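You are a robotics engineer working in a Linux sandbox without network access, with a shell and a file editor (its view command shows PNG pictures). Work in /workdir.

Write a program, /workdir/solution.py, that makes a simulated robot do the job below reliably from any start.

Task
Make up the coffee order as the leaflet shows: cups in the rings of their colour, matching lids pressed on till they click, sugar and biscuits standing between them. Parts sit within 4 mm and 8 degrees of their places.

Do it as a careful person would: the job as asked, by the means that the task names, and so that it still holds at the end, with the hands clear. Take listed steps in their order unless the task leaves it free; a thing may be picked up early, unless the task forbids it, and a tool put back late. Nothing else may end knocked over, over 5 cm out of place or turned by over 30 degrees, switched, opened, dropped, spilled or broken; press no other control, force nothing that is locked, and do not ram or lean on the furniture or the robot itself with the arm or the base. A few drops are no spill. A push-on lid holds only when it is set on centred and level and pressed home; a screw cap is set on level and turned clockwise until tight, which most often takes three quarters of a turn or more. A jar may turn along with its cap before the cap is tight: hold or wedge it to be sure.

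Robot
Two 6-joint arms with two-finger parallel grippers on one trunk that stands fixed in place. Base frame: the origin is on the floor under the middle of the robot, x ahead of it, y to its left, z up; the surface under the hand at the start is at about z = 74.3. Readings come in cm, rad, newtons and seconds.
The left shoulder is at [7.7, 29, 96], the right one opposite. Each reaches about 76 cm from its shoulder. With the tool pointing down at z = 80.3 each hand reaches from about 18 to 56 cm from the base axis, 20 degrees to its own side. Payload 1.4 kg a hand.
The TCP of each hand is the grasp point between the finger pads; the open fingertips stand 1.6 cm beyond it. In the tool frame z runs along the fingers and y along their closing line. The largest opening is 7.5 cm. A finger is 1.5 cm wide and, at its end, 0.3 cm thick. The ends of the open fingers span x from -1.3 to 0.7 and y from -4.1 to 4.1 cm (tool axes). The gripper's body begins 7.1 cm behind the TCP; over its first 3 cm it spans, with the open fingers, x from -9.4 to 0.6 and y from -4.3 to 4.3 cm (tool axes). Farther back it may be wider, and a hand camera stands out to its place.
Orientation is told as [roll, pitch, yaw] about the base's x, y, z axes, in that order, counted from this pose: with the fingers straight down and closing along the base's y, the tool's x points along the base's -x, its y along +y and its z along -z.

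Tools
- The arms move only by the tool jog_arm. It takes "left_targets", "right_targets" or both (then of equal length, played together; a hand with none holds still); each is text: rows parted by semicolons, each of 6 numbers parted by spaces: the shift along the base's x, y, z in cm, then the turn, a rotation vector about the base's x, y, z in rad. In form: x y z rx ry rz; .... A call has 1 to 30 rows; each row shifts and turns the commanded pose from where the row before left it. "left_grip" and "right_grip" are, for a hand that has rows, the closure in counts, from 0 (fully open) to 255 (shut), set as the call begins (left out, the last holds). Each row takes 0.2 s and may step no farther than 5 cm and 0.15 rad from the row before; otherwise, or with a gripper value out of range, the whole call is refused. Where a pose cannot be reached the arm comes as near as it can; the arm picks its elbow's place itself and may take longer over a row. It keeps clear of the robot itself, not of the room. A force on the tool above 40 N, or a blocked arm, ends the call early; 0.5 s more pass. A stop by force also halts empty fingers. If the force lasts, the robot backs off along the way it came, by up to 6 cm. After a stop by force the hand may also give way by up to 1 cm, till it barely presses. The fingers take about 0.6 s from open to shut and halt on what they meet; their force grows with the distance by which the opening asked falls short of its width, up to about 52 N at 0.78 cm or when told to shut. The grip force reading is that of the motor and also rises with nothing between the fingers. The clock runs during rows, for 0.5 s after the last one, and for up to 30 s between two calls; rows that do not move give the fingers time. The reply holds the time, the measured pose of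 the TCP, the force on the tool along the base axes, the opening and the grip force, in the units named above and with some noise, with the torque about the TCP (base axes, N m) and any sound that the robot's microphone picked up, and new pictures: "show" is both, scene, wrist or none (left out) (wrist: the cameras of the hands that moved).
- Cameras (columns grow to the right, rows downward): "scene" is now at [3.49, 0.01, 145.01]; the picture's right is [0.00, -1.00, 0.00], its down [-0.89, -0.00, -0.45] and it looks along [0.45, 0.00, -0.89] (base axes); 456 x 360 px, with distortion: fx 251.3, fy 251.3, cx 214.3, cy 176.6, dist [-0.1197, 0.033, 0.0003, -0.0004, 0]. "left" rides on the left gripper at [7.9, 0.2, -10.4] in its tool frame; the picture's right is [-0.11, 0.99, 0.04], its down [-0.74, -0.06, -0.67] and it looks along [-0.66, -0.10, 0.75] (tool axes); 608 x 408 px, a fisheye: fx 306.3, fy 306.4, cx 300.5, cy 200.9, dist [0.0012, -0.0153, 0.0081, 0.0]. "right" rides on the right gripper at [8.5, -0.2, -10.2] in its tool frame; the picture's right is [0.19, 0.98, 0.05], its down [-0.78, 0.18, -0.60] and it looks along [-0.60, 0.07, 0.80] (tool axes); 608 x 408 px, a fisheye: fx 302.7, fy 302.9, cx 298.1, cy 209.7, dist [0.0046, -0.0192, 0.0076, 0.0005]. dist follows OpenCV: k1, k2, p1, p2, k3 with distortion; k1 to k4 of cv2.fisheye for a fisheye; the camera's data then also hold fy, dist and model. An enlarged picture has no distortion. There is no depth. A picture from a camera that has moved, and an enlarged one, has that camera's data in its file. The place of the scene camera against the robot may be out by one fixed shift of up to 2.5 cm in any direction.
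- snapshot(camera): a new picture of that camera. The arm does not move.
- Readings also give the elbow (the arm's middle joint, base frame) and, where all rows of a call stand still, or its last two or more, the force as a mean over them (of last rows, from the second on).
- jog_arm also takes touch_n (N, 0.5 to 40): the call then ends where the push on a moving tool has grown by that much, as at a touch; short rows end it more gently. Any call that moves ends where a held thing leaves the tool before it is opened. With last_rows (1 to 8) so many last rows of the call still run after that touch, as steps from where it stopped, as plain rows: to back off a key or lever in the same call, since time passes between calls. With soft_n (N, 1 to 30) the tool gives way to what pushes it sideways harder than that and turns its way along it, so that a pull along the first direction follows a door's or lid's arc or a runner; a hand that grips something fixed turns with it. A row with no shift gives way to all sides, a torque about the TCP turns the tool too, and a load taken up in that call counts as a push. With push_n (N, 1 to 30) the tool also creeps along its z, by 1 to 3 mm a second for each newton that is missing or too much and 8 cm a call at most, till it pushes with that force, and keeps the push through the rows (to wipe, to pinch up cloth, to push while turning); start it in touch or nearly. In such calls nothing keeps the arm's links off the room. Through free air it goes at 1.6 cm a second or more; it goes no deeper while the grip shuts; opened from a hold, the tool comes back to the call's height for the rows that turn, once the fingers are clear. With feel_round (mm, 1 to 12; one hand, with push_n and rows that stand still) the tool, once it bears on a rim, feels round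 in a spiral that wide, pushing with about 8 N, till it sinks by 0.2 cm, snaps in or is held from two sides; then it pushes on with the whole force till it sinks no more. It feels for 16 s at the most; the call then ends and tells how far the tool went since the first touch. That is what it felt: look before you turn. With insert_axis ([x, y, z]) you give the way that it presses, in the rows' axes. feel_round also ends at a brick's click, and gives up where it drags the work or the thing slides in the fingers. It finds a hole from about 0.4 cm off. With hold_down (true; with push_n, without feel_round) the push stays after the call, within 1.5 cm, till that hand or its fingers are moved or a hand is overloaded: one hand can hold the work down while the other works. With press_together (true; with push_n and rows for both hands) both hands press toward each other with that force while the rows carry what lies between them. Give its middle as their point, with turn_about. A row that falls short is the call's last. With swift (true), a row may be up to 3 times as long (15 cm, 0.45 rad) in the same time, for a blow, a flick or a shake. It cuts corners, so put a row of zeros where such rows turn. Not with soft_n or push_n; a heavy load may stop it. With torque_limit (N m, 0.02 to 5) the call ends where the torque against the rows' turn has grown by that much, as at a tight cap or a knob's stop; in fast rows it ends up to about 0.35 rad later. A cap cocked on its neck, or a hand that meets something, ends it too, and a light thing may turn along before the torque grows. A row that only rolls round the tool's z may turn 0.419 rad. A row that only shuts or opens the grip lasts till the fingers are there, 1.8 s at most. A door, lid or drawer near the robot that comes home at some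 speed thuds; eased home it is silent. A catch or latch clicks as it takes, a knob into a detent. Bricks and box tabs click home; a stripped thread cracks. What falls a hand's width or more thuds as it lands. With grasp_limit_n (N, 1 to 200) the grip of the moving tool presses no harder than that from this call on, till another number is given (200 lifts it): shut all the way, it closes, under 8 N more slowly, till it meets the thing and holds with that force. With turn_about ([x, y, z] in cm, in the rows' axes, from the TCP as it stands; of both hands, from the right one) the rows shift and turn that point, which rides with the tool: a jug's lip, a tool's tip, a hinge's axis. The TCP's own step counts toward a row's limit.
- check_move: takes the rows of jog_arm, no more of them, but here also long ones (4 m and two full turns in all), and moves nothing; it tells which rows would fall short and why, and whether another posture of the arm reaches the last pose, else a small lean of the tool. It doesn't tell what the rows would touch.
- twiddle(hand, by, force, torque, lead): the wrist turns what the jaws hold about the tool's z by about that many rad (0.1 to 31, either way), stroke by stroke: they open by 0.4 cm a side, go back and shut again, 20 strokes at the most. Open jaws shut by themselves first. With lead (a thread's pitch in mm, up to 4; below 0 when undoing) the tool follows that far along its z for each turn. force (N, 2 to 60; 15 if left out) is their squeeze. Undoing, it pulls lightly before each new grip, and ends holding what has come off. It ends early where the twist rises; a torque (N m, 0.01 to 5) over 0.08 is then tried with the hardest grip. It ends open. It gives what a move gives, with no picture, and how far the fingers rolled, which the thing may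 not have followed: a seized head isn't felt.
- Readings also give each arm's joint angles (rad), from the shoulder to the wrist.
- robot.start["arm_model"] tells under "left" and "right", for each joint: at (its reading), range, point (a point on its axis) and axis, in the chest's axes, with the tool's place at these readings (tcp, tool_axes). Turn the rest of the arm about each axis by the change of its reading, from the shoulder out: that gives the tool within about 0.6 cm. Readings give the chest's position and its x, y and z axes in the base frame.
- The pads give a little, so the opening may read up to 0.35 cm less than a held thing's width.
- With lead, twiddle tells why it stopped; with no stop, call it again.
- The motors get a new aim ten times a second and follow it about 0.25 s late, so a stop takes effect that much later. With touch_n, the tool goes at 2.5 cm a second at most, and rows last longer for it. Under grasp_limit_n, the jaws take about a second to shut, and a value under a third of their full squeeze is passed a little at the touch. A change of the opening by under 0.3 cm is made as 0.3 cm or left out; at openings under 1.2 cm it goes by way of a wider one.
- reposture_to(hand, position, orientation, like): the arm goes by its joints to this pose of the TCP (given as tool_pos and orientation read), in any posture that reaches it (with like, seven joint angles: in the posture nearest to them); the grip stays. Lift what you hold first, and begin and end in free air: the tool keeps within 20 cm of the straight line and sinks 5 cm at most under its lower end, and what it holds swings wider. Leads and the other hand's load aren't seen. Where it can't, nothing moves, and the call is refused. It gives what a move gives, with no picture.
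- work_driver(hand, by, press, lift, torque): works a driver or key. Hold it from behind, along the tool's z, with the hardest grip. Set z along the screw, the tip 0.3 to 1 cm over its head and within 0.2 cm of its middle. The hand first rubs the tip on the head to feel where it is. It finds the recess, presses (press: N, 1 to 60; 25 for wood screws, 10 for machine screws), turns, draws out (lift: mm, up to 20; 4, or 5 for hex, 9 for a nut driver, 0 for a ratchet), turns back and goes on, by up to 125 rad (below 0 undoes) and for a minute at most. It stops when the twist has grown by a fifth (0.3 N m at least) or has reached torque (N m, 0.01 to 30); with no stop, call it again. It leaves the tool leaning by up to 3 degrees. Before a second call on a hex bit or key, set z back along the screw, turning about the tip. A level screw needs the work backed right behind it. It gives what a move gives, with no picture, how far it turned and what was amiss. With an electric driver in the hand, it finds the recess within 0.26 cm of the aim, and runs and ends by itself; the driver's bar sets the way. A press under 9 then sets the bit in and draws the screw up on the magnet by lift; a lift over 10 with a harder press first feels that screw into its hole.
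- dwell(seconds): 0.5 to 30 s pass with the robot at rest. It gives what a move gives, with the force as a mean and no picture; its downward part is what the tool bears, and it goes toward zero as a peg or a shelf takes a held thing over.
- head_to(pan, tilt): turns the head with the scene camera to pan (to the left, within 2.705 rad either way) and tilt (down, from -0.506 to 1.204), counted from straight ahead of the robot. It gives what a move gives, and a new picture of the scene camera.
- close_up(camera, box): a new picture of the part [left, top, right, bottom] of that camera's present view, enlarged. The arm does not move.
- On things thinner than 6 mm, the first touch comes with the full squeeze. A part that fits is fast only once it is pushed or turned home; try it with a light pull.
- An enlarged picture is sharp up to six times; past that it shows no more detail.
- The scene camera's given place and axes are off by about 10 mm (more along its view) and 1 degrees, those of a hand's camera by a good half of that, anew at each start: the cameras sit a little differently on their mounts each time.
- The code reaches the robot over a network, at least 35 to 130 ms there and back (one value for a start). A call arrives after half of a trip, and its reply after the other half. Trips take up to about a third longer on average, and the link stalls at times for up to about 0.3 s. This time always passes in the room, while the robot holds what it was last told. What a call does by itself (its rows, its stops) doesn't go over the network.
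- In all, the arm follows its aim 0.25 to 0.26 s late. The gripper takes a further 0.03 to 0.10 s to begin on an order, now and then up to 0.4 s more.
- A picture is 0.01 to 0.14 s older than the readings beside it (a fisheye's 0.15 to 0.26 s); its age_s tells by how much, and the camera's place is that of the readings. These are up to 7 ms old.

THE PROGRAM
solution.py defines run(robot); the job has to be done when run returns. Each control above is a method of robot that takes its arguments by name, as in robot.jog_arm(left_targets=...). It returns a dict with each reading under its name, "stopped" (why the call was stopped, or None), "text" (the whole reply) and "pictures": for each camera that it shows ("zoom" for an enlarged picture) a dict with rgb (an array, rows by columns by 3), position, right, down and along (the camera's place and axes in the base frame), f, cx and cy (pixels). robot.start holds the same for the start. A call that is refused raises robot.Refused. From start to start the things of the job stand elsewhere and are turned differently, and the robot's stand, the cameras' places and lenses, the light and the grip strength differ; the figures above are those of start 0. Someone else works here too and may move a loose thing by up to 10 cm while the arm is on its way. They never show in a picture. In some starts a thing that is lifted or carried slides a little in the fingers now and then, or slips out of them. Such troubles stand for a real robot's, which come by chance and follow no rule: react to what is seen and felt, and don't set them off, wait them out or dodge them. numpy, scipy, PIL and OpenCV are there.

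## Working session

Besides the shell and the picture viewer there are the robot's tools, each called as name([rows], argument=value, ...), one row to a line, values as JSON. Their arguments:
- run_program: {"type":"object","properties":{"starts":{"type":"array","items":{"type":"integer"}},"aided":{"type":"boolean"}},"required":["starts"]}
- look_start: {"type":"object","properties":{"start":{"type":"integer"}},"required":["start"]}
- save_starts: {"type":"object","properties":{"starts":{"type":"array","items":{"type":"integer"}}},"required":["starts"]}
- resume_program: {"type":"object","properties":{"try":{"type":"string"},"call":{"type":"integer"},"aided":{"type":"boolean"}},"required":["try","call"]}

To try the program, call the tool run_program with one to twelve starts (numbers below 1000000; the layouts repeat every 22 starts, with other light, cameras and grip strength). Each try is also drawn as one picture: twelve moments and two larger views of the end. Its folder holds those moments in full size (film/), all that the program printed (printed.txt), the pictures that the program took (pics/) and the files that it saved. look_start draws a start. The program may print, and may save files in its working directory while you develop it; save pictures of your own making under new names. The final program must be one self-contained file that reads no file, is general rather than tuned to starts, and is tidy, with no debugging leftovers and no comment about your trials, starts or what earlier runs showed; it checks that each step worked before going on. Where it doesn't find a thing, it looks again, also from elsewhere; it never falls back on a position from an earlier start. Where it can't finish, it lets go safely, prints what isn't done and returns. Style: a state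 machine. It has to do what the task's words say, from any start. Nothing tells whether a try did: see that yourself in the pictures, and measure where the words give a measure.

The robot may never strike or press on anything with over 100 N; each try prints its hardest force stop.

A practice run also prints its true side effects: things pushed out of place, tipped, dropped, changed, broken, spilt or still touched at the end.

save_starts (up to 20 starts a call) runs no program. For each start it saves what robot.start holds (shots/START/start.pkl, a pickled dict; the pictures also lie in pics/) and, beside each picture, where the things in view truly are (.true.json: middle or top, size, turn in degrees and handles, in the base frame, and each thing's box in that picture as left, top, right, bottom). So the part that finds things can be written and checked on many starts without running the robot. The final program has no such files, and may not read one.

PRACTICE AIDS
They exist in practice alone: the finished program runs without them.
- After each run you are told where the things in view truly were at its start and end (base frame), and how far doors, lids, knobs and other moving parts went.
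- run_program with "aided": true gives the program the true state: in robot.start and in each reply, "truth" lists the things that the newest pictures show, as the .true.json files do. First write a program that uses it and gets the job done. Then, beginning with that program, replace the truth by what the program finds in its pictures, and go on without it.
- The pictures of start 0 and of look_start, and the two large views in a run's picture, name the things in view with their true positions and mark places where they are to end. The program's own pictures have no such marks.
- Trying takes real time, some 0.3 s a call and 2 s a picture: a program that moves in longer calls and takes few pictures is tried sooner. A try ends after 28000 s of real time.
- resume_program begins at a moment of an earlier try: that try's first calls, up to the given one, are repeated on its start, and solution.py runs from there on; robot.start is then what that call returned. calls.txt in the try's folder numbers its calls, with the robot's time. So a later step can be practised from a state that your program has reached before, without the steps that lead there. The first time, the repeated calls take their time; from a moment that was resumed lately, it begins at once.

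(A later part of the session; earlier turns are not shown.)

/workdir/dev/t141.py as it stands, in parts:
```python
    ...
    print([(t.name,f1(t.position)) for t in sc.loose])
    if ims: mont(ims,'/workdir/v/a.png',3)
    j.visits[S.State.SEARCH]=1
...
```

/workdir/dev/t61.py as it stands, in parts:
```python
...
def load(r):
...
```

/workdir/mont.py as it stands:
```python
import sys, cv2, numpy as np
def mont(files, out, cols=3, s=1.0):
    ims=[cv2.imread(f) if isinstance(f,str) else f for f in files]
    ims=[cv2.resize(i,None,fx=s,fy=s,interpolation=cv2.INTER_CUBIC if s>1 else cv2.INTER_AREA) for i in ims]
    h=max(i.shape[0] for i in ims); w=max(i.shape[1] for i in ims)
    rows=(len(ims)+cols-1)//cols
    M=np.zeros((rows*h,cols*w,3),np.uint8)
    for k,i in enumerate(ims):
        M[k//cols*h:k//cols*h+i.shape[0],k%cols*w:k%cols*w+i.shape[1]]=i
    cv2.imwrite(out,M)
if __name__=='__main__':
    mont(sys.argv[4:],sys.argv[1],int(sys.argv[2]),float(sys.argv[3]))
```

View /workdir/runs/042_start541/film.png

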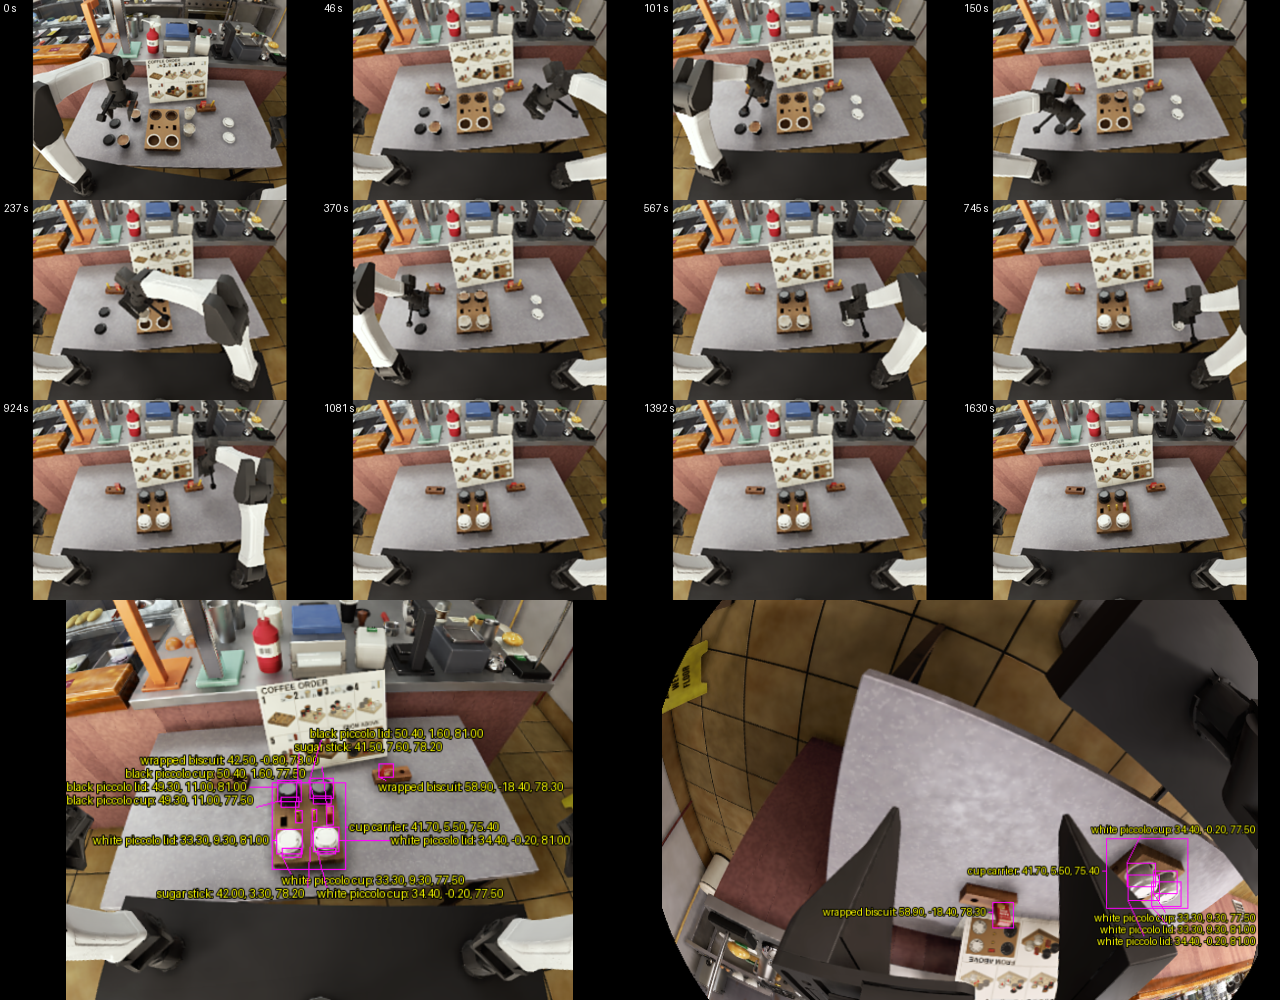

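```bash
cd /workdir/runs/042_start541; ls; ls pics | wc -l; ls pics | tail -30 | tr '\n' ' '; cat printed.txt; sed -n '560,870p' calls.txt | cut -c1-60 | awk '{printf "%s | ", $0} NR%5==0{print ""}' | head -70
```

```text
calls.txt
film
film.png
pics
printed.txt
solution.py
718
900_zoom.json 900_zoom.png 904_zoom.json 904_zoom.png 906_zoom.json 906_zoom.png 908_zoom.json 908_zoom.png 911_zoom.json 911_zoom.png 913_zoom.json 913_zoom.png 916_zoom.json 916_zoom.png 919_zoom.json 919_zoom.png 921_zoom.json 921_zoom.png 923_zoom.json 923_zoom.png 926_zoom.json 926_zoom.png 928_zoom.json 928_zoom.png 929_zoom.json 929_zoom.png 930_zoom.json 930_zoom.png 931_zoom.json 931_zoom.png Not done: biscuit
560 883.9 s close_up | 561 885.4 s jog_arm | 562 885.4 s close_up | 563 885.5 s close_up | 564 887.0 s jog_arm | 
565 887.1 s close_up | 566 887.1 s close_up | 567 888.6 s jog_arm | 568 888.7 s close_up | 569 888.8 s close_up | 
570 890.3 s jog_arm | 571 890.4 s close_up | 572 890.4 s close_up | 573 891.9 s jog_arm | 574 892.0 s close_up | 
575 892.1 s close_up | 576 893.6 s jog_arm | 577 894.9 s jog_arm | 578 896.3 s jog_arm | 579 898.1 s jog_arm | 
580 900.7 s jog_arm | 581 900.8 s snapshot | 582 900.9 s close_up | 583 900.9 s close_up | 584 902.8 s jog_arm | 
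585 907.6 s jog_arm | 586 911.5 s jog_arm | 587 911.6 s close_up | 588 911.8 s close_up | 589 911.8 s close_up | 
590 920.4 s jog_arm | 591 922.0 s jog_arm | 592 922.0 s close_up | 593 923.9 s jog_arm | 594 923.9 s close_up | 
595 925.6 s jog_arm | 596 925.6 s close_up | 597 927.1 s jog_arm | 598 928.6 s jog_arm | 599 930.2 s jog_arm | 
600 931.8 s jog_arm | 601 933.4 s jog_arm | 602 936.0 s jog_arm | 603 939.1 s jog_arm | 604 942.3 s jog_arm | 
605 942.4 s close_up | 606 948.2 s jog_arm | 607 952.0 s jog_arm | 608 952.0 s close_up | 609 952.2 s snapshot | 
610 952.3 s close_up | 611 952.4 s close_up | 612 955.5 s jog_arm | 613 955.5 s snapshot | 614 957.4 s jog_arm | 
615 957.4 s snapshot | 616 959.0 s jog_arm | 617 959.1 s snapshot | 618 960.5 s jog_arm | 619 960.6 s snapshot | 
620 960.7 s close_up | 621 960.7 s close_up | 622 960.9 s snapshot | 623 961.0 s close_up | 624 961.0 s close_up | 
625 962.6 s jog_arm | 626 962.6 s close_up | 627 962.7 s close_up | 628 964.3 s jog_arm | 629 964.4 s close_up | 
630 964.4 s close_up | 631 965.9 s jog_arm | 632 966.0 s close_up | 633 966.1 s close_up | 634 967.6 s jog_arm | 
635 967.6 s close_up | 636 967.7 s close_up | 637 969.2 s jog_arm | 638 969.3 s close_up | 639 969.4 s close_up | 
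640 970.9 s jog_arm | 641 971.1 s close_up | 642 971.1 s close_up | 643 972.7 s jog_arm | 644 972.7 s close_up | 
645 972.8 s close_up | 646 974.3 s jog_arm | 647 974.4 s close_up | 648 974.5 s close_up | 649 976.0 s jog_arm | 
650 976.0 s close_up | 651 976.1 s close_up | 652 977.6 s jog_arm | 653 977.7 s close_up | 654 977.8 s close_up | 
655 979.3 s jog_arm | 656 979.3 s close_up | 657 979.4 s close_up | 658 980.9 s jog_arm | 659 981.0 s close_up | 
660 981.1 s close_up | 661 982.5 s jog_arm | 662 983.9 s jog_arm | 663 985.3 s jog_arm | 664 986.7 s jog_arm | 
665 988.5 s jog_arm | 666 991.0 s jog_arm | 667 991.1 s snapshot | 668 991.2 s close_up | 669 991.3 s close_up | 
670 993.3 s jog_arm | 671 996.9 s jog_arm | 672 1002.3 s jog_arm | 673 1002.4 s close_up | 674 1002.5 s close_up | 
675 1002.6 s close_up | 676 1010.3 s jog_arm | 677 1011.9 s jog_arm | 678 1011.9 s close_up | 679 1013.8 s jog_arm | 
680 1013.8 s close_up | 681 1015.5 s jog_arm | 682 1015.5 s close_up | 683 1017.0 s jog_arm | 684 1018.5 s jog_arm | 
685 1020.1 s jog_arm | 686 1021.7 s jog_arm | 687 1023.1 s jog_arm | 688 1025.7 s jog_arm | 689 1028.8 s jog_arm | 
690 1031.8 s jog_arm | 691 1031.9 s close_up | 692 1035.6 s jog_arm | 693 1039.0 s jog_arm | 694 1042.8 s jog_arm | 
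695 1042.8 s close_up | 696 1043.0 s snapshot | 697 1043.1 s close_up | 698 1043.2 s close_up | 699 1046.0 s jog_arm | 
700 1046.1 s snapshot | 701 1047.9 s jog_arm | 702 1048.0 s snapshot | 703 1049.6 s jog_arm | 704 1049.6 s snapshot | 
705 1051.0 s jog_arm | 706 1051.1 s snapshot | 707 1051.2 s close_up | 708 1051.4 s close_up | 709 1052.9 s jog_arm | 
710 1053.0 s snapshot | 711 1054.4 s jog_arm | 712 1054.4 s snapshot | 713 1055.8 s jog_arm | 714 1057.2 s jog_arm | 
715 1058.6 s jog_arm | 716 1060.0 s jog_arm | 717 1061.3 s jog_arm | 718 1062.7 s jog_arm | 719 1064.1 s jog_arm | 
720 1065.5 s jog_arm | 721 1067.3 s jog_arm | 722 1069.8 s jog_arm | 723 1069.9 s snapshot | 724 1070.0 s close_up | 
725 1070.1 s close_up | 726 1072.3 s jog_arm | 727 1077.7 s jog_arm | 728 1081.3 s jog_arm | 729 1081.4 s close_up | 
730 1081.5 s close_up | 731 1081.6 s close_up | 732 1088.3 s jog_arm | 733 1088.3 s snapshot | 734 1091.1 s jog_arm | 
735 1091.2 s snapshot | 736 1093.6 s jog_arm | 737 1093.7 s snapshot | 738 1096.1 s jog_arm | 739 1096.1 s snapshot | 
740 1098.9 s jog_arm | 741 1099.0 s snapshot | 742 1102.6 s jog_arm | 743 1106.2 s jog_arm | 744 1106.3 s snapshot | 
745 1109.1 s jog_arm | 746 1109.2 s snapshot | 747 1111.5 s jog_arm | 748 1111.6 s snapshot | 749 1114.0 s jog_arm | 
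750 1114.1 s snapshot | 751 1116.9 s jog_arm | 752 1116.9 s snapshot | 753 1120.5 s jog_arm | 754 1149.5 s jog_arm | 
755 1151.1 s jog_arm | 756 1151.2 s close_up | 757 1153.0 s jog_arm | 758 1154.4 s jog_arm | 759 1159.4 s jog_arm | 
760 1159.4 s close_up | 761 1159.5 s close_up | 762 1159.6 s close_up | 763 1166.5 s jog_arm | 764 1166.6 s snapshot | 
765 1169.3 s jog_arm | 766 1169.4 s snapshot | 767 1171.8 s jog_arm | 768 1171.9 s snapshot | 769 1174.2 s jog_arm | 
770 1174.3 s snapshot | 771 1177.1 s jog_arm | 772 1177.2 s snapshot | 773 1180.8 s jog_arm | 774 1184.3 s jog_arm | 
775 1184.4 s snapshot | 776 1187.2 s jog_arm | 777 1187.3 s snapshot | 778 1189.7 s jog_arm | 779 1189.7 s snapshot | 
780 1192.1 s jog_arm | 781 1192.3 s snapshot | 782 1195.1 s jog_arm | 783 1195.2 s snapshot | 784 1198.8 s jog_arm | 
785 1222.8 s close_up | 786 1227.4 s jog_arm | 787 1227.5 s close_up | 788 1230.7 s jog_arm | 789 1233.9 s jog_arm | 
790 1233.9 s close_up | 791 1238.7 s jog_arm | 792 1268.8 s close_up | 793 1273.6 s jog_arm | 794 1273.7 s close_up | 
795 1276.9 s jog_arm | 796 1280.0 s jog_arm | 797 1280.1 s close_up | 798 1284.3 s jog_arm | 799 1314.4 s close_up | 
800 1318.2 s jog_arm | 801 1318.2 s close_up | 802 1321.5 s jog_arm | 803 1324.6 s jog_arm | 804 1324.7 s close_up | 
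805 1328.7 s jog_arm | 806 1346.2 s close_up | 807 1350.8 s jog_arm | 808 1350.9 s close_up | 809 1354.1 s jog_arm | 
810 1357.4 s jog_arm | 811 1357.5 s close_up | 812 1362.3 s jog_arm | 813 1392.4 s close_up | 814 1392.5 s close_up | 
815 1392.6 s close_up | 816 1399.2 s jog_arm | 817 1399.3 s snapshot | 818 1402.1 s jog_arm | 819 1402.2 s snapshot | 
820 1404.6 s jog_arm | 821 1404.6 s snapshot | 822 1407.0 s jog_arm | 823 1407.1 s snapshot | 824 1409.9 s jog_arm | 
825 1409.9 s snapshot | 826 1413.5 s jog_arm | 827 1417.2 s jog_arm | 828 1417.3 s snapshot | 829 1420.1 s jog_arm | 
830 1420.2 s snapshot | 831 1422.6 s jog_arm | 832 1422.7 s snapshot | 833 1425.0 s jog_arm | 834 1425.1 s snapshot | 
835 1427.9 s jog_arm | 836 1428.0 s snapshot | 837 1431.5 s jog_arm | 838 1456.3 s close_up | 839 1460.9 s jog_arm | 
840 1461.0 s close_up | 841 1464.2 s jog_arm | 842 1467.3 s jog_arm | 843 1467.4 s close_up | 844 1472.2 s jog_arm | 
845 1502.2 s close_up | 846 1507.0 s jog_arm | 847 1507.1 s close_up | 848 1510.3 s jog_arm | 849 1513.5 s jog_arm | 
850 1513.6 s close_up | 851 1517.8 s jog_arm | 852 1547.8 s close_up | 853 1551.7 s jog_arm | 854 1551.7 s close_up | 
855 1554.9 s jog_arm | 856 1558.1 s jog_arm | 857 1558.2 s close_up | 858 1562.2 s jog_arm | 859 1580.5 s close_up | 
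860 1585.1 s jog_arm | 861 1585.2 s close_up | 862 1588.3 s jog_arm | 863 1591.5 s jog_arm | 864 1591.6 s close_up | 
865 1596.4 s jog_arm | 866 1626.4 s close_up | 867 1626.6 s close_up | 868 1626.7 s close_up | 869 1630.1 s close_up | 
```

```bash
cd /workdir; md5sum solution.py dev/final_042.py; cd runs/042_start541; ls pics/*.png | wc -l; python3 - <<'E'
import json,glob
for f in sorted(glob.glob('pics/*.json'))[-125:]:
    d=json.load(open(f)); p=d['position']
    print(f[5:-5],[round(x) for x in p],end=' | ')
print(); print(d)
E
cat /workdir/dev/t117.py; cat /workdir/dev/dbg.py
```

```text
a16f7d5c7bcc84dc443e06cf0fd3d99a  solution.py
a16f7d5c7bcc84dc443e06cf0fd3d99a  dev/final_042.py
359
668_right [34, -6, 91] | 670_right [34, -6, 90] | 672_right [34, -6, 89] | 673_zoom [34, -6, 89] | 674_zoom [21, 28, 104] | 675_right [34, -6, 89] | 676_zoom [34, -6, 89] | 677_zoom [21, 28, 104] | 679_zoom [34, -6, 89] | 680_zoom [21, 28, 104] | 682_zoom [34, -6, 88] | 683_zoom [21, 28, 104] | 685_zoom [34, -6, 88] | 686_zoom [21, 28, 104] | 688_zoom [34, -6, 88] | 689_zoom [21, 28, 104] | 691_zoom [34, -7, 88] | 692_zoom [21, 28, 104] | 694_zoom [34, -6, 88] | 695_zoom [21, 28, 104] | 698_zoom [34, -6, 87] | 699_zoom [21, 28, 104] | 701_zoom [34, -6, 87] | 702_zoom [21, 28, 104] | 704_zoom [34, -6, 87] | 705_zoom [21, 28, 104] | 707_zoom [34, -6, 87] | 708_zoom [21, 28, 104] | 710_zoom [34, -6, 86] | 711_zoom [21, 28, 104] | 713_zoom [34, -6, 86] | 714_zoom [21, 28, 104] | 721_right [34, -6, 90] | 722_zoom [34, -6, 90] | 723_zoom [21, 28, 104] | 727_zoom [5, 0, 146] | 728_zoom [5, 0, 146] | 729_zoom [5, 0, 146] | 732_zoom [45, 30, 94] | 734_zoom [45, 29, 92] | 736_zoom [45, 29, 91] | 746_zoom [45, 29, 96] | 750_zoom [22, -26, 104] | 751_left [42, 10, 96] | 752_zoom [42, 10, 96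] | 753_zoom [22, -26, 104] | 755_left [42, 10, 95] | 757_left [42, 10, 93] | 759_left [42, 10, 91] | 761_left [42, 10, 91] | 762_zoom [42, 10, 91] | 763_zoom [22, -26, 104] | 765_left [42, 10, 90] | 767_left [42, 10, 89] | 778_left [42, 10, 91] | 779_zoom [42, 10, 91] | 780_zoom [22, -26, 104] | 785_zoom [5, 0, 146] | 786_zoom [5, 0, 146] | 787_zoom [5, 0, 146] | 789_left [17, 31, 108] | 791_left [21, 39, 104] | 793_left [23, 27, 108] | 795_left [21, 15, 104] | 797_left [20, 20, 108] | 800_right [19, -31, 108] | 802_right [23, -39, 105] | 804_right [24, -28, 108] | 806_right [23, -16, 105] | 808_right [22, -21, 108] | 813_zoom [48, -22, 91] | 817_zoom [5, 0, 146] | 818_zoom [5, 0, 146] | 819_zoom [5, 0, 146] | 821_left [17, 31, 108] | 823_left [21, 39, 104] | 825_left [23, 27, 107] | 827_left [21, 15, 104] | 829_left [20, 20, 108] | 832_right [19, -31, 108] | 834_right [23, -39, 105] | 836_right [24, -28, 108] | 838_right [23, -16, 105] | 840_right [22, -21, 108] | 842_zoom [5, 0, 146] | 845_zoom [38, 21, 102] | 848_zoom [24, 2, 102] | 850_zoom [5, 0, 146] | 852_zoom [26, -4, 100] | 855_zoom [41, -21, 99] | 857_zoom [5, 0, 146] | 860_zoom [36, 35, 100] | 863_zoom [29, 13, 100] | 865_zoom [5, 0, 146] | 867_zoom [39, 21, 101] | 870_zoom [25, 2, 101] | 872_zoom [5, 0, 146] | 874_zoom [5, 0, 146] | 875_zoom [5, 0, 146] | 877_left [17, 31, 108] | 879_left [21, 39, 104] | 881_left [23, 27, 107] | 883_left [21, 15, 104] | 885_left [20, 20, 108] | 888_right [19, -31, 108] | 890_right [23, -39, 105] | 892_right [24, -27, 108] | 894_right [23, -16, 105] | 896_right [22, -21, 108] | 898_zoom [5, 0, 146] | 900_zoom [38, 21, 102] | 904_zoom [23, 3, 102] | 906_zoom [5, 0, 146] | 908_zoom [26, -4, 100] | 911_zoom [41, -21, 100] | 913_zoom [5, 0, 146] | 916_zoom [36, 35, 100] | 919_zoom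 [30, 13, 100] | 921_zoom [5, 0, 146] | 923_zoom [39, 21, 101] | 926_zoom [25, 2, 101] | 928_zoom [5, 0, 146] | 929_zoom [5, 0, 146] | 930_zoom [5, 0, 146] | 931_zoom [5, 0, 146] | 
{'position': [4.53, 0.01, 145.9], 'right': [0.0014, -1.0, 0.0], 'down': [-0.8415, -0.0012, -0.5402], 'along': [0.5402, 0.0007, -0.8415], 'f': 889.8, 'cx': 314.4, 'cy': 116.8, 'age_s': 0.083}
from lg import *
from multiprocessing import Pool
import time
def scene_at(g,i):
    e=g.L[i]; j=max(k for k in range(i) if g.L[k][0]=='state' and g.L[k][2]=='survey')
    E=[x for x in g.L[j:i] if x[0]=='scan' and x[3]['name']=='caddy'][:2]
    sc=S.Scene(TH(e[4]))
    for t in E[0][4][1:]:
        t=TH(t)
        if t.name=='leaflet': sc.fixtures.append(t)
        for s in sc.seats:
            if s.kind==t.kind and S.norm(s.pose(sc.carrier)[:3,3]-t.position)<1: s.part=t.moved(S.inv(sc.carrier.pose))
    return sc,[g.view(x) for x in E]
def one(d):
    r,s=re.match(r'.*/(\d+)_start(\d+)/',d).groups(); g=Log(r+':'+s); out=[]
    I=[i for i,e in enumerate(g.L) if e[0]=='state' and e[2]=='choose' and g.L[i-1][0]=='scan']
    for i in [I[k] for k in (0,2,9,10) if k<len(I)]:
        if [e for e in g.L[:i] if e[0]=='state'][-1][2]!='survey': continue
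        sc,views=scene_at(g,i); t0=time.process_time(); sc.take_stock(views,18,63); old=[TH(t) for t in g.L[i][6]]
        same=lambda a,b:a.name==b.name and S.norm(a.position-b.position)<.7
        d=['+%s%s'%(a.name,f1(a.position[:2])) for a in sc.loose if not any(same(a,b) for b in old)]+['-%s%s'%(a.name,f1(a.position[:2])) for a in old if not any(same(a,b) for b in sc.loose)]
        m=min(t.match for t in sc.loose if t.name=='caddy')
        if d or m<.62: out.append('%s:%s c%d m%.2f %.1fs %s'%(r,s,g.L[i][1],m,time.process_time()-t0,' '.join(d)))
    return out
if __name__=='__main__':
    D=[d for d in sorted(glob.glob('/workdir/runs/0*/log.pkl')) if int(d.split('/')[3][:3]) in map(int,sys.argv[1:])]
    with Pool(2) as P:
        for o in P.imap(one,D): 
            for x in o: print(x,flush=True)
import sys,glob,types,pickle,cv2,numpy as np
sys.path[:0]=['/workdir']
from mont import mont
np.set_printoptions(precision=2,suppress=True,linewidth=200)
def source(): return ''.join(open(f).read() for f in sorted(glob.glob('/workdir/parts/*.py')))
def module():
    m=types.ModuleType('S'); sys.modules['S']=m; open('/tmp/S.py','w').write(source()); exec(compile(source(),'/tmp/S.py','exec'),m.__dict__); return m
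S=module(); S.SHAPES['robot stand']=S.SHAPES['plate']
def draw(view,things,screens=(),crop=None,size=400,txt=''):
    I=np.clip(view.rgb,0,255).astype(np.uint8)[...,::-1]; A=[S.outline(view,t,screens)[1] for t in things]
    lo=np.zeros(2); w,h=view.size
    if crop and len(np.vstack(A)):
        B=np.vstack([view.project(t.corners()) for t in things]); w=h=(B.max(0)-B.min(0)).max()*crop; lo=(B.min(0)+B.max(0))/2-w/2
    k=size/w; I=cv2.warpAffine(I,np.array([[k,0,-k*lo[0]],[0,k,-k*lo[1]]]),(size,int(h*k)),flags=cv2.INTER_CUBIC)
    for px,col in zip(A,[(0,255,0),(255,0,255),(255,255,0),(0,0,255)]*9):
        for u in (px-lo)*k: cv2.circle(I,(int(u[0]*8),int(u[1]*8)),9,col,-1,cv2.LINE_AA,3)
    cv2.putText(I,txt,(3,14),0,.45,(0,255,255),1,cv2.LINE_AA)
    return I
def tool(r,h):
    a,b,c=r[h+'_orientation']; return S.frame(S.tool_axes(c,-b,a),r[h+'_tool_pos'])
def tune(name,make,x0,cases,doubt,steps,rounds=4,win=.2):
    """coordinate search of shape parameters; cases: [view,thing,screens]"""
    def cost(x,keep=False):
        make(x); c=0
        for k in cases:
            v,t,sc=k
            f=S.fit(v,t,doubt,sc,window=win)
            if keep: k.append(f) if False else None; res.append(f)
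            P,px,n,ti=S.outline(v,f,sc); o,real=S.nearest_edges(v,px,n,ti,.15*v.pixels_per_cm(f.position)); o=o/v.pixels_per_cm(f.position)
            c+=np.mean(np.log1p((np.where(real,o,.15)/.015)**2))
        return c/len(cases)
    x=np.array(x0,float); st=np.array(steps,float)*np.ones(len(x)); best=cost(x)
    for r in range(rounds):
        for i in range(len(x)):
            for sg in (1,-1):
                moved=False
                while True:
                    y=x.copy(); y[i]+=sg*st[i]; c=cost(y)
                    if c<best-1e-4: best,x,moved=c,y,True
                    else: break
                if moved: break
        print(r,'%.3f'%best,np.round(x,3).tolist()); st*=.6
    res=[]; cost(x,True); return x,res
```

```bash
cd /workdir; sed -n 330,622p parts/2_shapes.py
```

```text
    pixels = view.project(points[:, None] + shifts)
    across, down = view.gradient(blur * view.pixels_per_cm(thing.position))
    steps = (view.sample(pixels, across) * normals[:, None, :1]
             + view.sample(pixels, down) * normals[:, None, 1:])
    return (np.tanh(edge_strength(steps, tints) / 20) * view.shows(pixels)).mean(axis=0)


def nearest_edges(view, pixels, normals, tints, window):
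    """Offsets along the normals to the best edges within the window, and which are real."""
    offsets = np.arange(-np.ceil(window) - 1.5, np.ceil(window) + 1.6, 0.5)
    colours = view.sample(pixels[:, None] + normals[:, None] * offsets[:, None])
    strength = edge_strength(colours[:, 4:] - colours[:, :-4], tints)
    before, here, after = strength[:, :-2], strength[:, 1:-1], strength[:, 2:]
    peaks = np.where((here >= before) & (here > after) & (here > 3), here, 0)
    offsets = offsets[3:-3]
    best = (np.sqrt(peaks) * np.exp(-0.5 * (offsets / window) ** 2)).argmax(axis=1)
    at = np.arange(len(pixels)), best
    bend = np.minimum(before[at] - 2 * here[at] + after[at], -1e-6)
    return offsets[best] + np.clip(0.25 * (before[at] - after[at]) / bend, -0.5, 0.5), peaks[at] > 0


def pulls(view, thing, screens, window):
    """A row for each point of the outline: how a step of the thing moves it, how far off its edge
    lies, how far that was sought and whether it is real. The unit is what counts as a hit."""
    points, pixels, normals, tints = outline(view, thing, screens)
    if not len(points):
        return np.zeros((0, 9))
    per_cm = view.pixels_per_cm(thing.position)
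    close = np.hypot(0.9, SHAPES[thing.name].looseness * per_cm)
    reach = np.full(len(points), max(window * per_cm, 2 * close))
    offsets, real = nearest_edges(view, pixels, normals, tints, reach[0])
    slopes = (view.project(points[:, None] + 0.01 * np.eye(3)) - pixels[:, None]) / 0.01
    pull = np.einsum("nak,nk->na", slopes, normals)
    return np.c_[np.c_[pull, np.cross(points - thing.position, pull), offsets, reach] / close, real]


def fit(views, thing, doubt, screens=(), window=0.4):
    """The thing moved onto the edges of one or more views, as far as the doubt about it allows."""
    prior, firmness = thing.pose, inv(doubt)
    for share in (1, 0.7, 0.5, 0.35, 0.25, 0.2):
        rows = np.vstack([pulls(view, thing, screens, share * window) for view in np.ravel(views)])
        if len(rows) < 12:
            return replace(thing, match=0.0, seen=0)
        jacobian, (offsets, reach, real) = rows[:, :6], rows[:, 6:].T
        step, back = np.zeros(6), gap(prior, thing.pose)
        for spread in (reach, reach / 2, reach / 4, reach / 5):
            weights = real / (1 + ((offsets - jacobian @ step) / spread) ** 2)
            doubt = inv(jacobian.T @ (jacobian * weights[:, None]) + firmness)
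            step = doubt @ (jacobian.T @ (weights * offsets) + firmness @ back)
        hits = real * (abs(offsets - jacobian @ step) < 1)
        thing = replace(thing, pose=nudged(thing.pose, step), match=hits.mean(), seen=hits.sum(),
                        doubt=doubt)
    return thing


def worth(found):
    return found.match * np.sqrt(found.seen)


def best_match(fits):
    return max(fits, key=lambda found: found.match)


def peaks_of(scores, spots, apart):
    """The best score with its spot, and the best one that lies apart from that."""
    first = scores.argmax()
    second = np.where(norm(spots - spots[first], axis=1) < apart, -1, scores).argmax()
    return [(scores[i], spots[i]) for i in (first, second)]


def seek(views, thing, radius, doubt, screens=(), axes=np.eye(3), depths=(0,), angles=(0,)):
    """The best fit within the radius along two axes, at depths along and angles about the third."""
    spacing = max(0.12, radius / 16)
    span = np.arange(-radius, radius + spacing / 2, spacing)
    shifts = lattice(span, span, depths) @ axes.T
    starts = []
    for angle in angles:
        turned = replace(thing, pose=nudged(thing.pose, np.r_[0, 0, 0, angle * axes[:, 2]]))
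        scores = sum(sweep(view, turned, shifts, 0.7 * spacing, screens)
                     for view in np.ravel(views))
        starts += [(score, shifted(turned.pose, shift))
                   for score, shift in peaks_of(scores, shifts, 3 * spacing)]
    starts.sort(key=lambda start: -start[0])
    fits = [fit(views, replace(thing, pose=pose), doubt, screens) for _, pose in starts[:3]]
    return max(fits, key=worth)


def scan(view, thing, spots, turns, screens, count):
    """The best fits of the thing at the spots, in one of the turns, with their clearness."""
    spots = spots[view.shows(view.project(spots))]
    if not len(spots):
        return []
    tiles = (spots[:, :2] // 14) @ (1, 100)
    scores = np.zeros((len(turns), len(spots)))
    for (i, rotation), tile in itertools.product(enumerate(turns), np.unique(tiles)):
        near = spots[tiles == tile]
        sample = replace(thing, pose=frame(rotation, near.mean(axis=0)))
        scores[i, tiles == tile] = sweep(view, sample, near - sample.position, 0.35)
    found, angles = [], np.array([-10, 0, 10] if len(turns) > 1 else [0]) * DEG
    for _ in range(count):
        i, best = np.unravel_index(scores.argmax(), scores.shape)
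        scores[:, norm(spots - spots[best], axis=1) < 3] = -1
        candidate = seek(view, replace(thing, pose=frame(turns[i], spots[best])), 0.8,
                         doubts(1, 0.05, 0, 15 * (len(turns) > 1)), screens, angles=angles)
        if candidate.seen > 12:
            found.append((clearness(view, candidate, screens), candidate))
    return found


def fit_loosely(views, thing, doubt, screens):
    """A fit in views of which each may be out by a few mm."""
    thing = fit(views, thing, doubt, screens, window=0.6)
    for _ in range(2):
        each = [seek(view, thing, 0.36, doubts(0.2, 0.2), screens, view.pose[:3, :3])
                for view in views]
        agreed = [view.shifted(thing.position - seen.position) for view, seen in zip(views, each)]
        thing = fit(agreed, thing, doubt, screens, window=0.25)
    return thing


def attitudes(kind, tilts):
    """The axes of a part of this kind at these tilts, turned every way in steps of 15 degrees."""
    for tilt in np.multiply(tilts, DEG):
        count = 24 if kind == "biscuit" else max(1, round(24 * np.sin(tilt)))
        twists = (0, np.pi / 2) if kind == "biscuit" else (0,)
        for yaw, twist in itertools.product(np.arange(count) * 2 * np.pi / count, twists):
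            yield Rotation.from_euler("ZYZ", (yaw, tilt, twist)).as_matrix()


def likeliest(views, choices, count):
    """Of things that each come with the spots where their middle may be, the best placed ones."""
    starts = []
    for thing, spots in choices:
        if len(spots):
            scores = sum(sweep(view, thing, spots - thing.middle(), 0.2) for view in views)
            starts += [(score, thing.centred(spot, thing.pose[:3, :3]))
                       for score, spot in peaks_of(scores, spots, 0.8)]
    return [thing for _, thing in sorted(starts, key=lambda start: -start[0])[:count]]


def resting_fits(views, part, place, things):
    """Fits of the part within 3 cm of the place, at rest on the table or on top of a thing."""
    span = np.arange(-3, 3.1, 0.3)
    levels = [things[0].bottom()] + [thing.top() for thing in things if thing.distance(place) < 4]
    samples = [part.centred(place, axes) for axes in attitudes(part.kind, RESTING_TILTS[part.kind])]
    samples = [sample.moved(frame(position=(level - sample.bottom()) * UP))
               for sample in samples for level in np.unique(np.round(levels, 1))]
    choices = [(sample, sample.middle() + lattice(span, span, (0,))) for sample in samples]
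    return [fit_loosely(views, start, doubts(0.5, 0.01, 0, 10), things)
            for start in likeliest(views, choices, 8)]


def leaning_fits(views, part, place, things, resting):
    """Fits of the part within 3 cm of the place, leaning on one of the things in any way. The
    best of these and of the resting fits are also tried end for end."""
    table, span = things[0].bottom(), np.arange(-3, 3.1, 0.5)
    spots = (*place[:2], table) + lattice(span, span, np.arange(1, 12, 0.5))
    room = np.min([thing.distance(spots) for thing in things], axis=0)
    spots = spots[(room > -0.5) & (room < 4)]
    tilts = range(0, {"lid": 181, "stick": 91}.get(part.kind, 136), 15)
    samples = [part.centred(place, axes) for axes in attitudes(part.kind, tilts)]
    choices = [(sample, spots[spots[:, 2] - place[2] > table - sample.bottom() - 0.5])
               for sample in samples]
    fits = [fit_loosely(views, start, doubts(0.5, 0.5, 10, 10), things)
            for start in likeliest(views, choices, 14)]
    for found in sorted(fits, key=worth)[-3:] + sorted(resting, key=worth)[-1:]:
        near = found.middle() + 0.4 * lattice(span, span, span)
        fits += [fit_loosely(views, start, doubts(0.5, 0.5, 10, 10), things)
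                 for start in likeliest(views, [(found.flipped(), near)], 2)]
    return [found for found in fits if found.bottom() > table - 0.5
            and min(thing.distance(found.corners()).min() for thing in things) < 0.6]


def yellowness(views, stick):
    """How yellow most of the views are along the stick's axis; grey gives 0."""
    axis = stick.world(np.outer(np.linspace(0.1, 0.9, 9), STICK_LENGTH * UP))
    colours = [view.sample(view.project(axis)[None])[0].T for view in views]
    return np.median([np.quantile((g - b) / (g + b + 24), 0.6) for _, g, b in colours])


def locate(views, part, place, things):
    """The part as it has come to rest near the place, after a fall."""
    def belief(found):
        sunk = -min(thing.distance(found.corners()).min() for thing in things)
        return worth(found) * (1.12 if found in resting else 1) * (1 - 0.15 * np.clip(sunk, 0, 1))

    def roundness_of_foot(stick):
        foot = replace(stick, name="held stick")
        return fit_loosely(views, foot, doubts(0.1, 0.01, 0, 1), things).match

    fallen = replace(part, name=f"fallen {part.name}")
    resting = resting_fits(views, fallen, place, things)
    best = max(resting + leaning_fits(views, fallen, place, things, resting), key=belief)
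    if part.kind in SLIM and abs(best.pose[2, 2]) > 0.5:
        best = max(best, best.flipped(), key=lambda either: either.pose[2, 2])
    elif part.kind == "stick":
        best = max(best, best.flipped(), key=roundness_of_foot)
    return replace(best, name=part.name)


def clearness(view, thing, screens=()):
    """How sharply the outline stands out, from 0 to 1; each third of it has to show."""
    points, pixels, normals, tints = outline(view, thing, screens)
    inside, outside = view.sample(np.array([pixels - 1.5 * normals, pixels + 1.5 * normals]))
    strength = np.tanh(edge_strength((outside - inside)[:, None], tints)[:, 0] / 15)
    thirds = [max(part.mean(), 0) for part in np.array_split(strength[points[:, 2].argsort()], 3)]
    share = len(points) / len(SHAPES[thing.name].outline(thing.local(view.pose[:3, 3])))
    return thing.match * np.sqrt(min(thirds) * np.mean(thirds) * share)


def looks_right(view, thing, screens=()):
    """Whether a cup or lid is as dark as its name says, and its top as plain as it should be.
    A cup's colour shows only low on its wall, and so not from straight above."""
    eye, (points, pixels, normals, _) = view.pose[:3, 3], outline(view, thing, screens)
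    if thing.kind == "cup" and unit(eye - thing.position)[2] > np.cos(18 * DEG):
        return False
    top, low, black = (CUP_HEIGHT - 0.5, 0.25, 0.3) if thing.kind == "cup" else (LID_HEIGHT, 1, 0.8)
    steps = normals * view.pixels_per_cm(thing.position)
    inside, outside = view.sample(np.array([pixels - 0.3 * steps, pixels + 1.2 * steps])).mean(2)
    shade = np.median(inside[points[:, 2] <= np.quantile(points[:, 2], low)]) / np.median(outside)
    disc = thing.world(revolved([(0.6, top), (1.2, top), (1.8, top)], 12))
    for screen in screens:
        disc = disc[~screen.hides(eye, disc)]
    if len(disc) < 6 or (shade < black) != ("black" in thing.name):
        return False
    return np.ptp(np.quantile(view.sample(view.project(disc)[None]).mean(2), (0.1, 0.9))) < 50


def print_of(view, stick, screens):
    """The side of the stick that faces the camera, unrolled, as steps of brightness along it."""
    eye, heights = view.pose[:3, 3], np.arange(0.8, 3.3, PRINT_SPACING)
    angles = bearing(stick.local(eye)) + np.arange(-60, 61, 4) * DEG
    z, angle, radius = lattice(heights, angles, (STICK_RADIUS,)).T
    points = stick.world(np.c_[radius * np.cos(angle), radius * np.sin(angle), z])
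    red = view.sample(view.project(points)[None])[0, :, 0]
    red[np.any([screen.hides(eye, points) for screen in screens], axis=0)] = np.nan
    return np.nan_to_num(np.gradient(np.log(red + 20).reshape(len(heights), -1), axis=0))


def print_lag(before, after):
    """By how much the print has moved up the stick between two sets of unrolled pictures."""
    below, above = round(0.18 / PRINT_SPACING), round(0.45 / PRINT_SPACING)
    padded = [np.pad(new, ((below, above), (3, 3))) for new in after]
    scores = sum(cv2.matchTemplate(new, old, cv2.TM_CCORR).max(axis=1)
                 for old, new in zip(before, padded))
    return (scores.argmax() - below) * PRINT_SPACING


def shade_and_warmth(rgb):
    rgb = rgb.astype(np.float32) + 12
    warmth = (rgb[..., 0] - rgb[..., 2]) / (rgb[..., 0] + rgb[..., 2])
    return np.dstack([np.sqrt(rgb.mean(axis=2) / 255), 1.2 * warmth])


def carrier_pattern(yaw, scale, cell):
    """How the empty carrier looks from above, with rows along x and columns along y."""
    span = np.arange(-16, 16.01, cell) / scale
    u, v = np.meshgrid(span, span, indexing="ij")
    x, y = u * np.cos(yaw) + v * np.sin(yaw), abs(v * np.cos(yaw) - u * np.sin(yaw))
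    from_ring = np.hypot(abs(x) - RING_AT[0], y - RING_AT[1])
    rgb = np.full(x.shape + (3,), 150)
    rgb[(abs(x) < CARRIER_HALF[0]) & (y < CARRIER_HALF[1])] = (200, 165, 105)
    rgb[(from_ring < RING_RADIUS) & (x > 0)] = 245
    rgb[(from_ring < RING_RADIUS) & (x < 0)] = 60
    rgb[from_ring < WELL_RADIUS] = (70, 50, 25)
    rgb[np.hypot(x, y - HOLE_AT) < HOLE_RADIUS] = (20, 12, 5)
    rgb[(abs(x) < SLOT_HALF[0]) & (abs(y - SLOT_AT) < SLOT_HALF[1])] = (20, 12, 5)
    return shade_and_warmth(rgb)


def find_carrier(view, guess, radius, yaws, screens=()):
    """The carrier within the radius of the guess, turned from it by about one of the yaws."""
    cell = 0.4
    top, eye = guess.world(CARRIER_TOP * UP), view.pose[:3, 3]
    span = np.arange(-radius - 16, radius + 16.01, cell)
    pixels = view.project(top + lattice(span, span, (0,)).reshape(len(span), -1, 3))
    plan = shade_and_warmth(view.sample(pixels))
    plan[~view.shows(pixels)] = plan.mean(axis=(0, 1))
    starts = []
    for yaw, zoom in itertools.product(yaw_of(guess.pose) + yaws, (0.88, 0.94, 1, 1.06, 1.13)):
        pattern = carrier_pattern(yaw, zoom * guess.scale, cell)
        scores = cv2.matchTemplate(plan, pattern, cv2.TM_CCOEFF_NORMED)
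        _, score, _, (column, row) = cv2.minMaxLoc(scores)
        middle = eye + (top + (row * cell - radius, column * cell - radius, 0) - eye) / zoom
        starts.append((score, upright(middle - guess.scale * CARRIER_TOP * UP, yaw)))
    starts.sort(key=lambda start: -start[0])
    fits = []
    for _, pose in starts[:4]:
        rough = fit(view, replace(guess, pose=pose), doubts(2, 2, 4, 4), screens, window=0.9)
        fits.append(fit(view, rough, doubts(2, 2, 4, 4), screens))
    return max(fits, key=lambda found: found.seen)
```

```bash
cd /workdir/runs/042_start541/pics; python3 - <<'E'
import cv2,numpy as np,sys
sys.path[:0]=['/workdir']
from mont import mont
ims=[]
for n in ['729_zoom','787_zoom','813_zoom','804_right','806_right','797_left']:
    I=cv2.imread(n+'.png'); print(n,I.shape); k=600/I.shape[1]; I=cv2.resize(I,None,fx=k,fy=k); cv2.putText(I,n,(3,14),0,.5,(0,255,255),1); ims.append(I)
mont(ims,'/workdir/v/a.png',3)
E
```

```text
729_zoom (360, 456, 3)
787_zoom (360, 456, 3)
813_zoom (608, 608, 3)
804_right (408, 608, 3)
806_right (408, 608, 3)
797_left (408, 608, 3)
```

View /workdir/v/a.png

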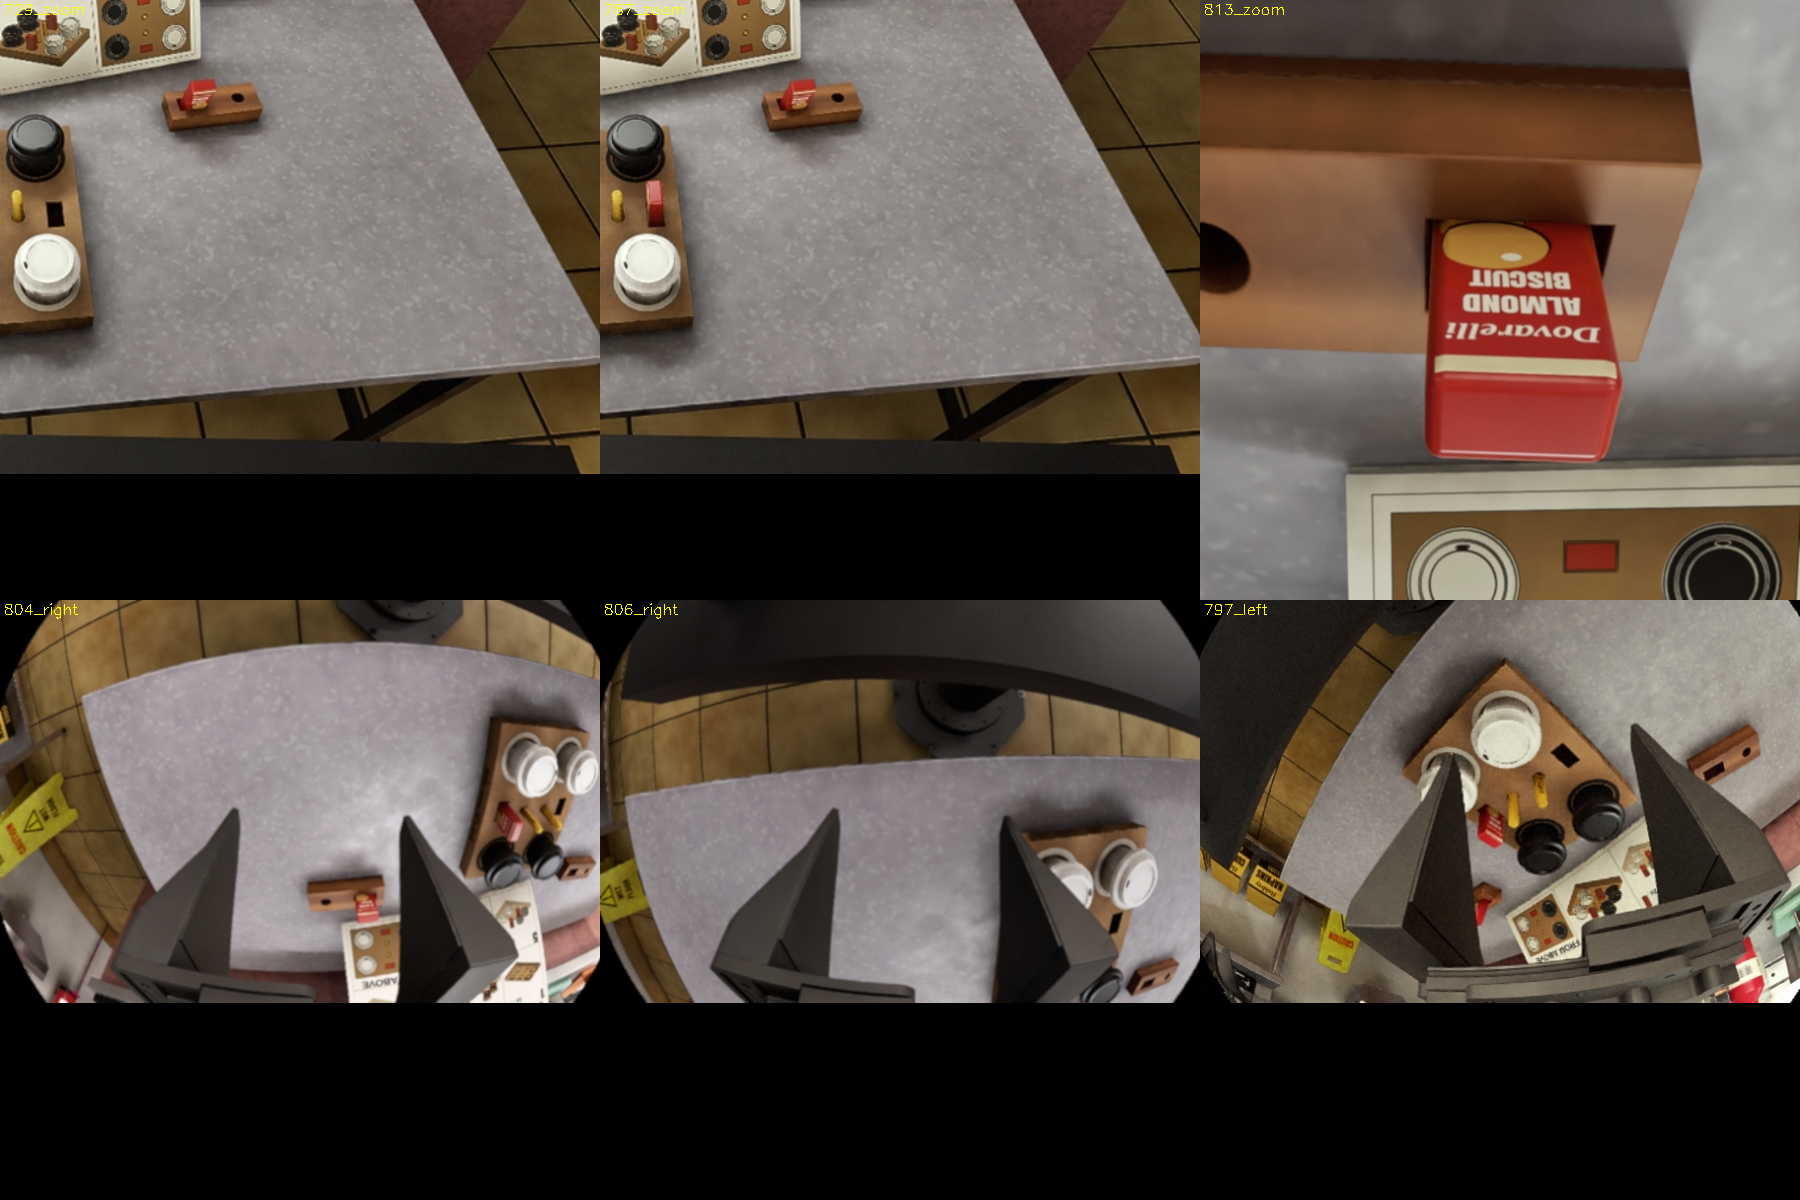

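```bash
cd /workdir/runs/042_start541/pics; python3 - <<'E'
import cv2,numpy as np,sys,glob,json
sys.path[:0]=['/workdir']
from mont import mont
ims=[]
for f in sorted(glob.glob('*.png')):
    n=int(f[:3])
    if 636<=n<=666:
        d=json.load(open(f[:-3]+'json')); print(f,[round(x,1) for x in d['position']])
        I=cv2.imread(f); k=320/I.shape[1]; I=cv2.resize(I,None,fx=k,fy=k)[:330]; cv2.putText(I,f,(3,14),0,.5,(0,255,255),1); ims.append(I)
mont(ims[:12],'/workdir/v/a.png',4)
E
```

```text
639_zoom.png [4.5, 0.0, 145.9]
640_zoom.png [4.5, 0.0, 145.9]
641_zoom.png [4.5, 0.0, 145.9]
644_zoom.png [49.1, -25.5, 92.2]
647_zoom.png [49.0, -25.2, 90.2]
649_zoom.png [49.0, -25.2, 88.9]
658_zoom.png [49.1, -25.4, 95.4]
661_zoom.png [21.0, 27.8, 104.4]
662_right.png [34.0, -5.9, 95.2]
663_zoom.png [34.0, -5.9, 95.2]
664_zoom.png [21.0, 27.8, 104.4]
666_right.png [33.8, -6.4, 93.0]
```

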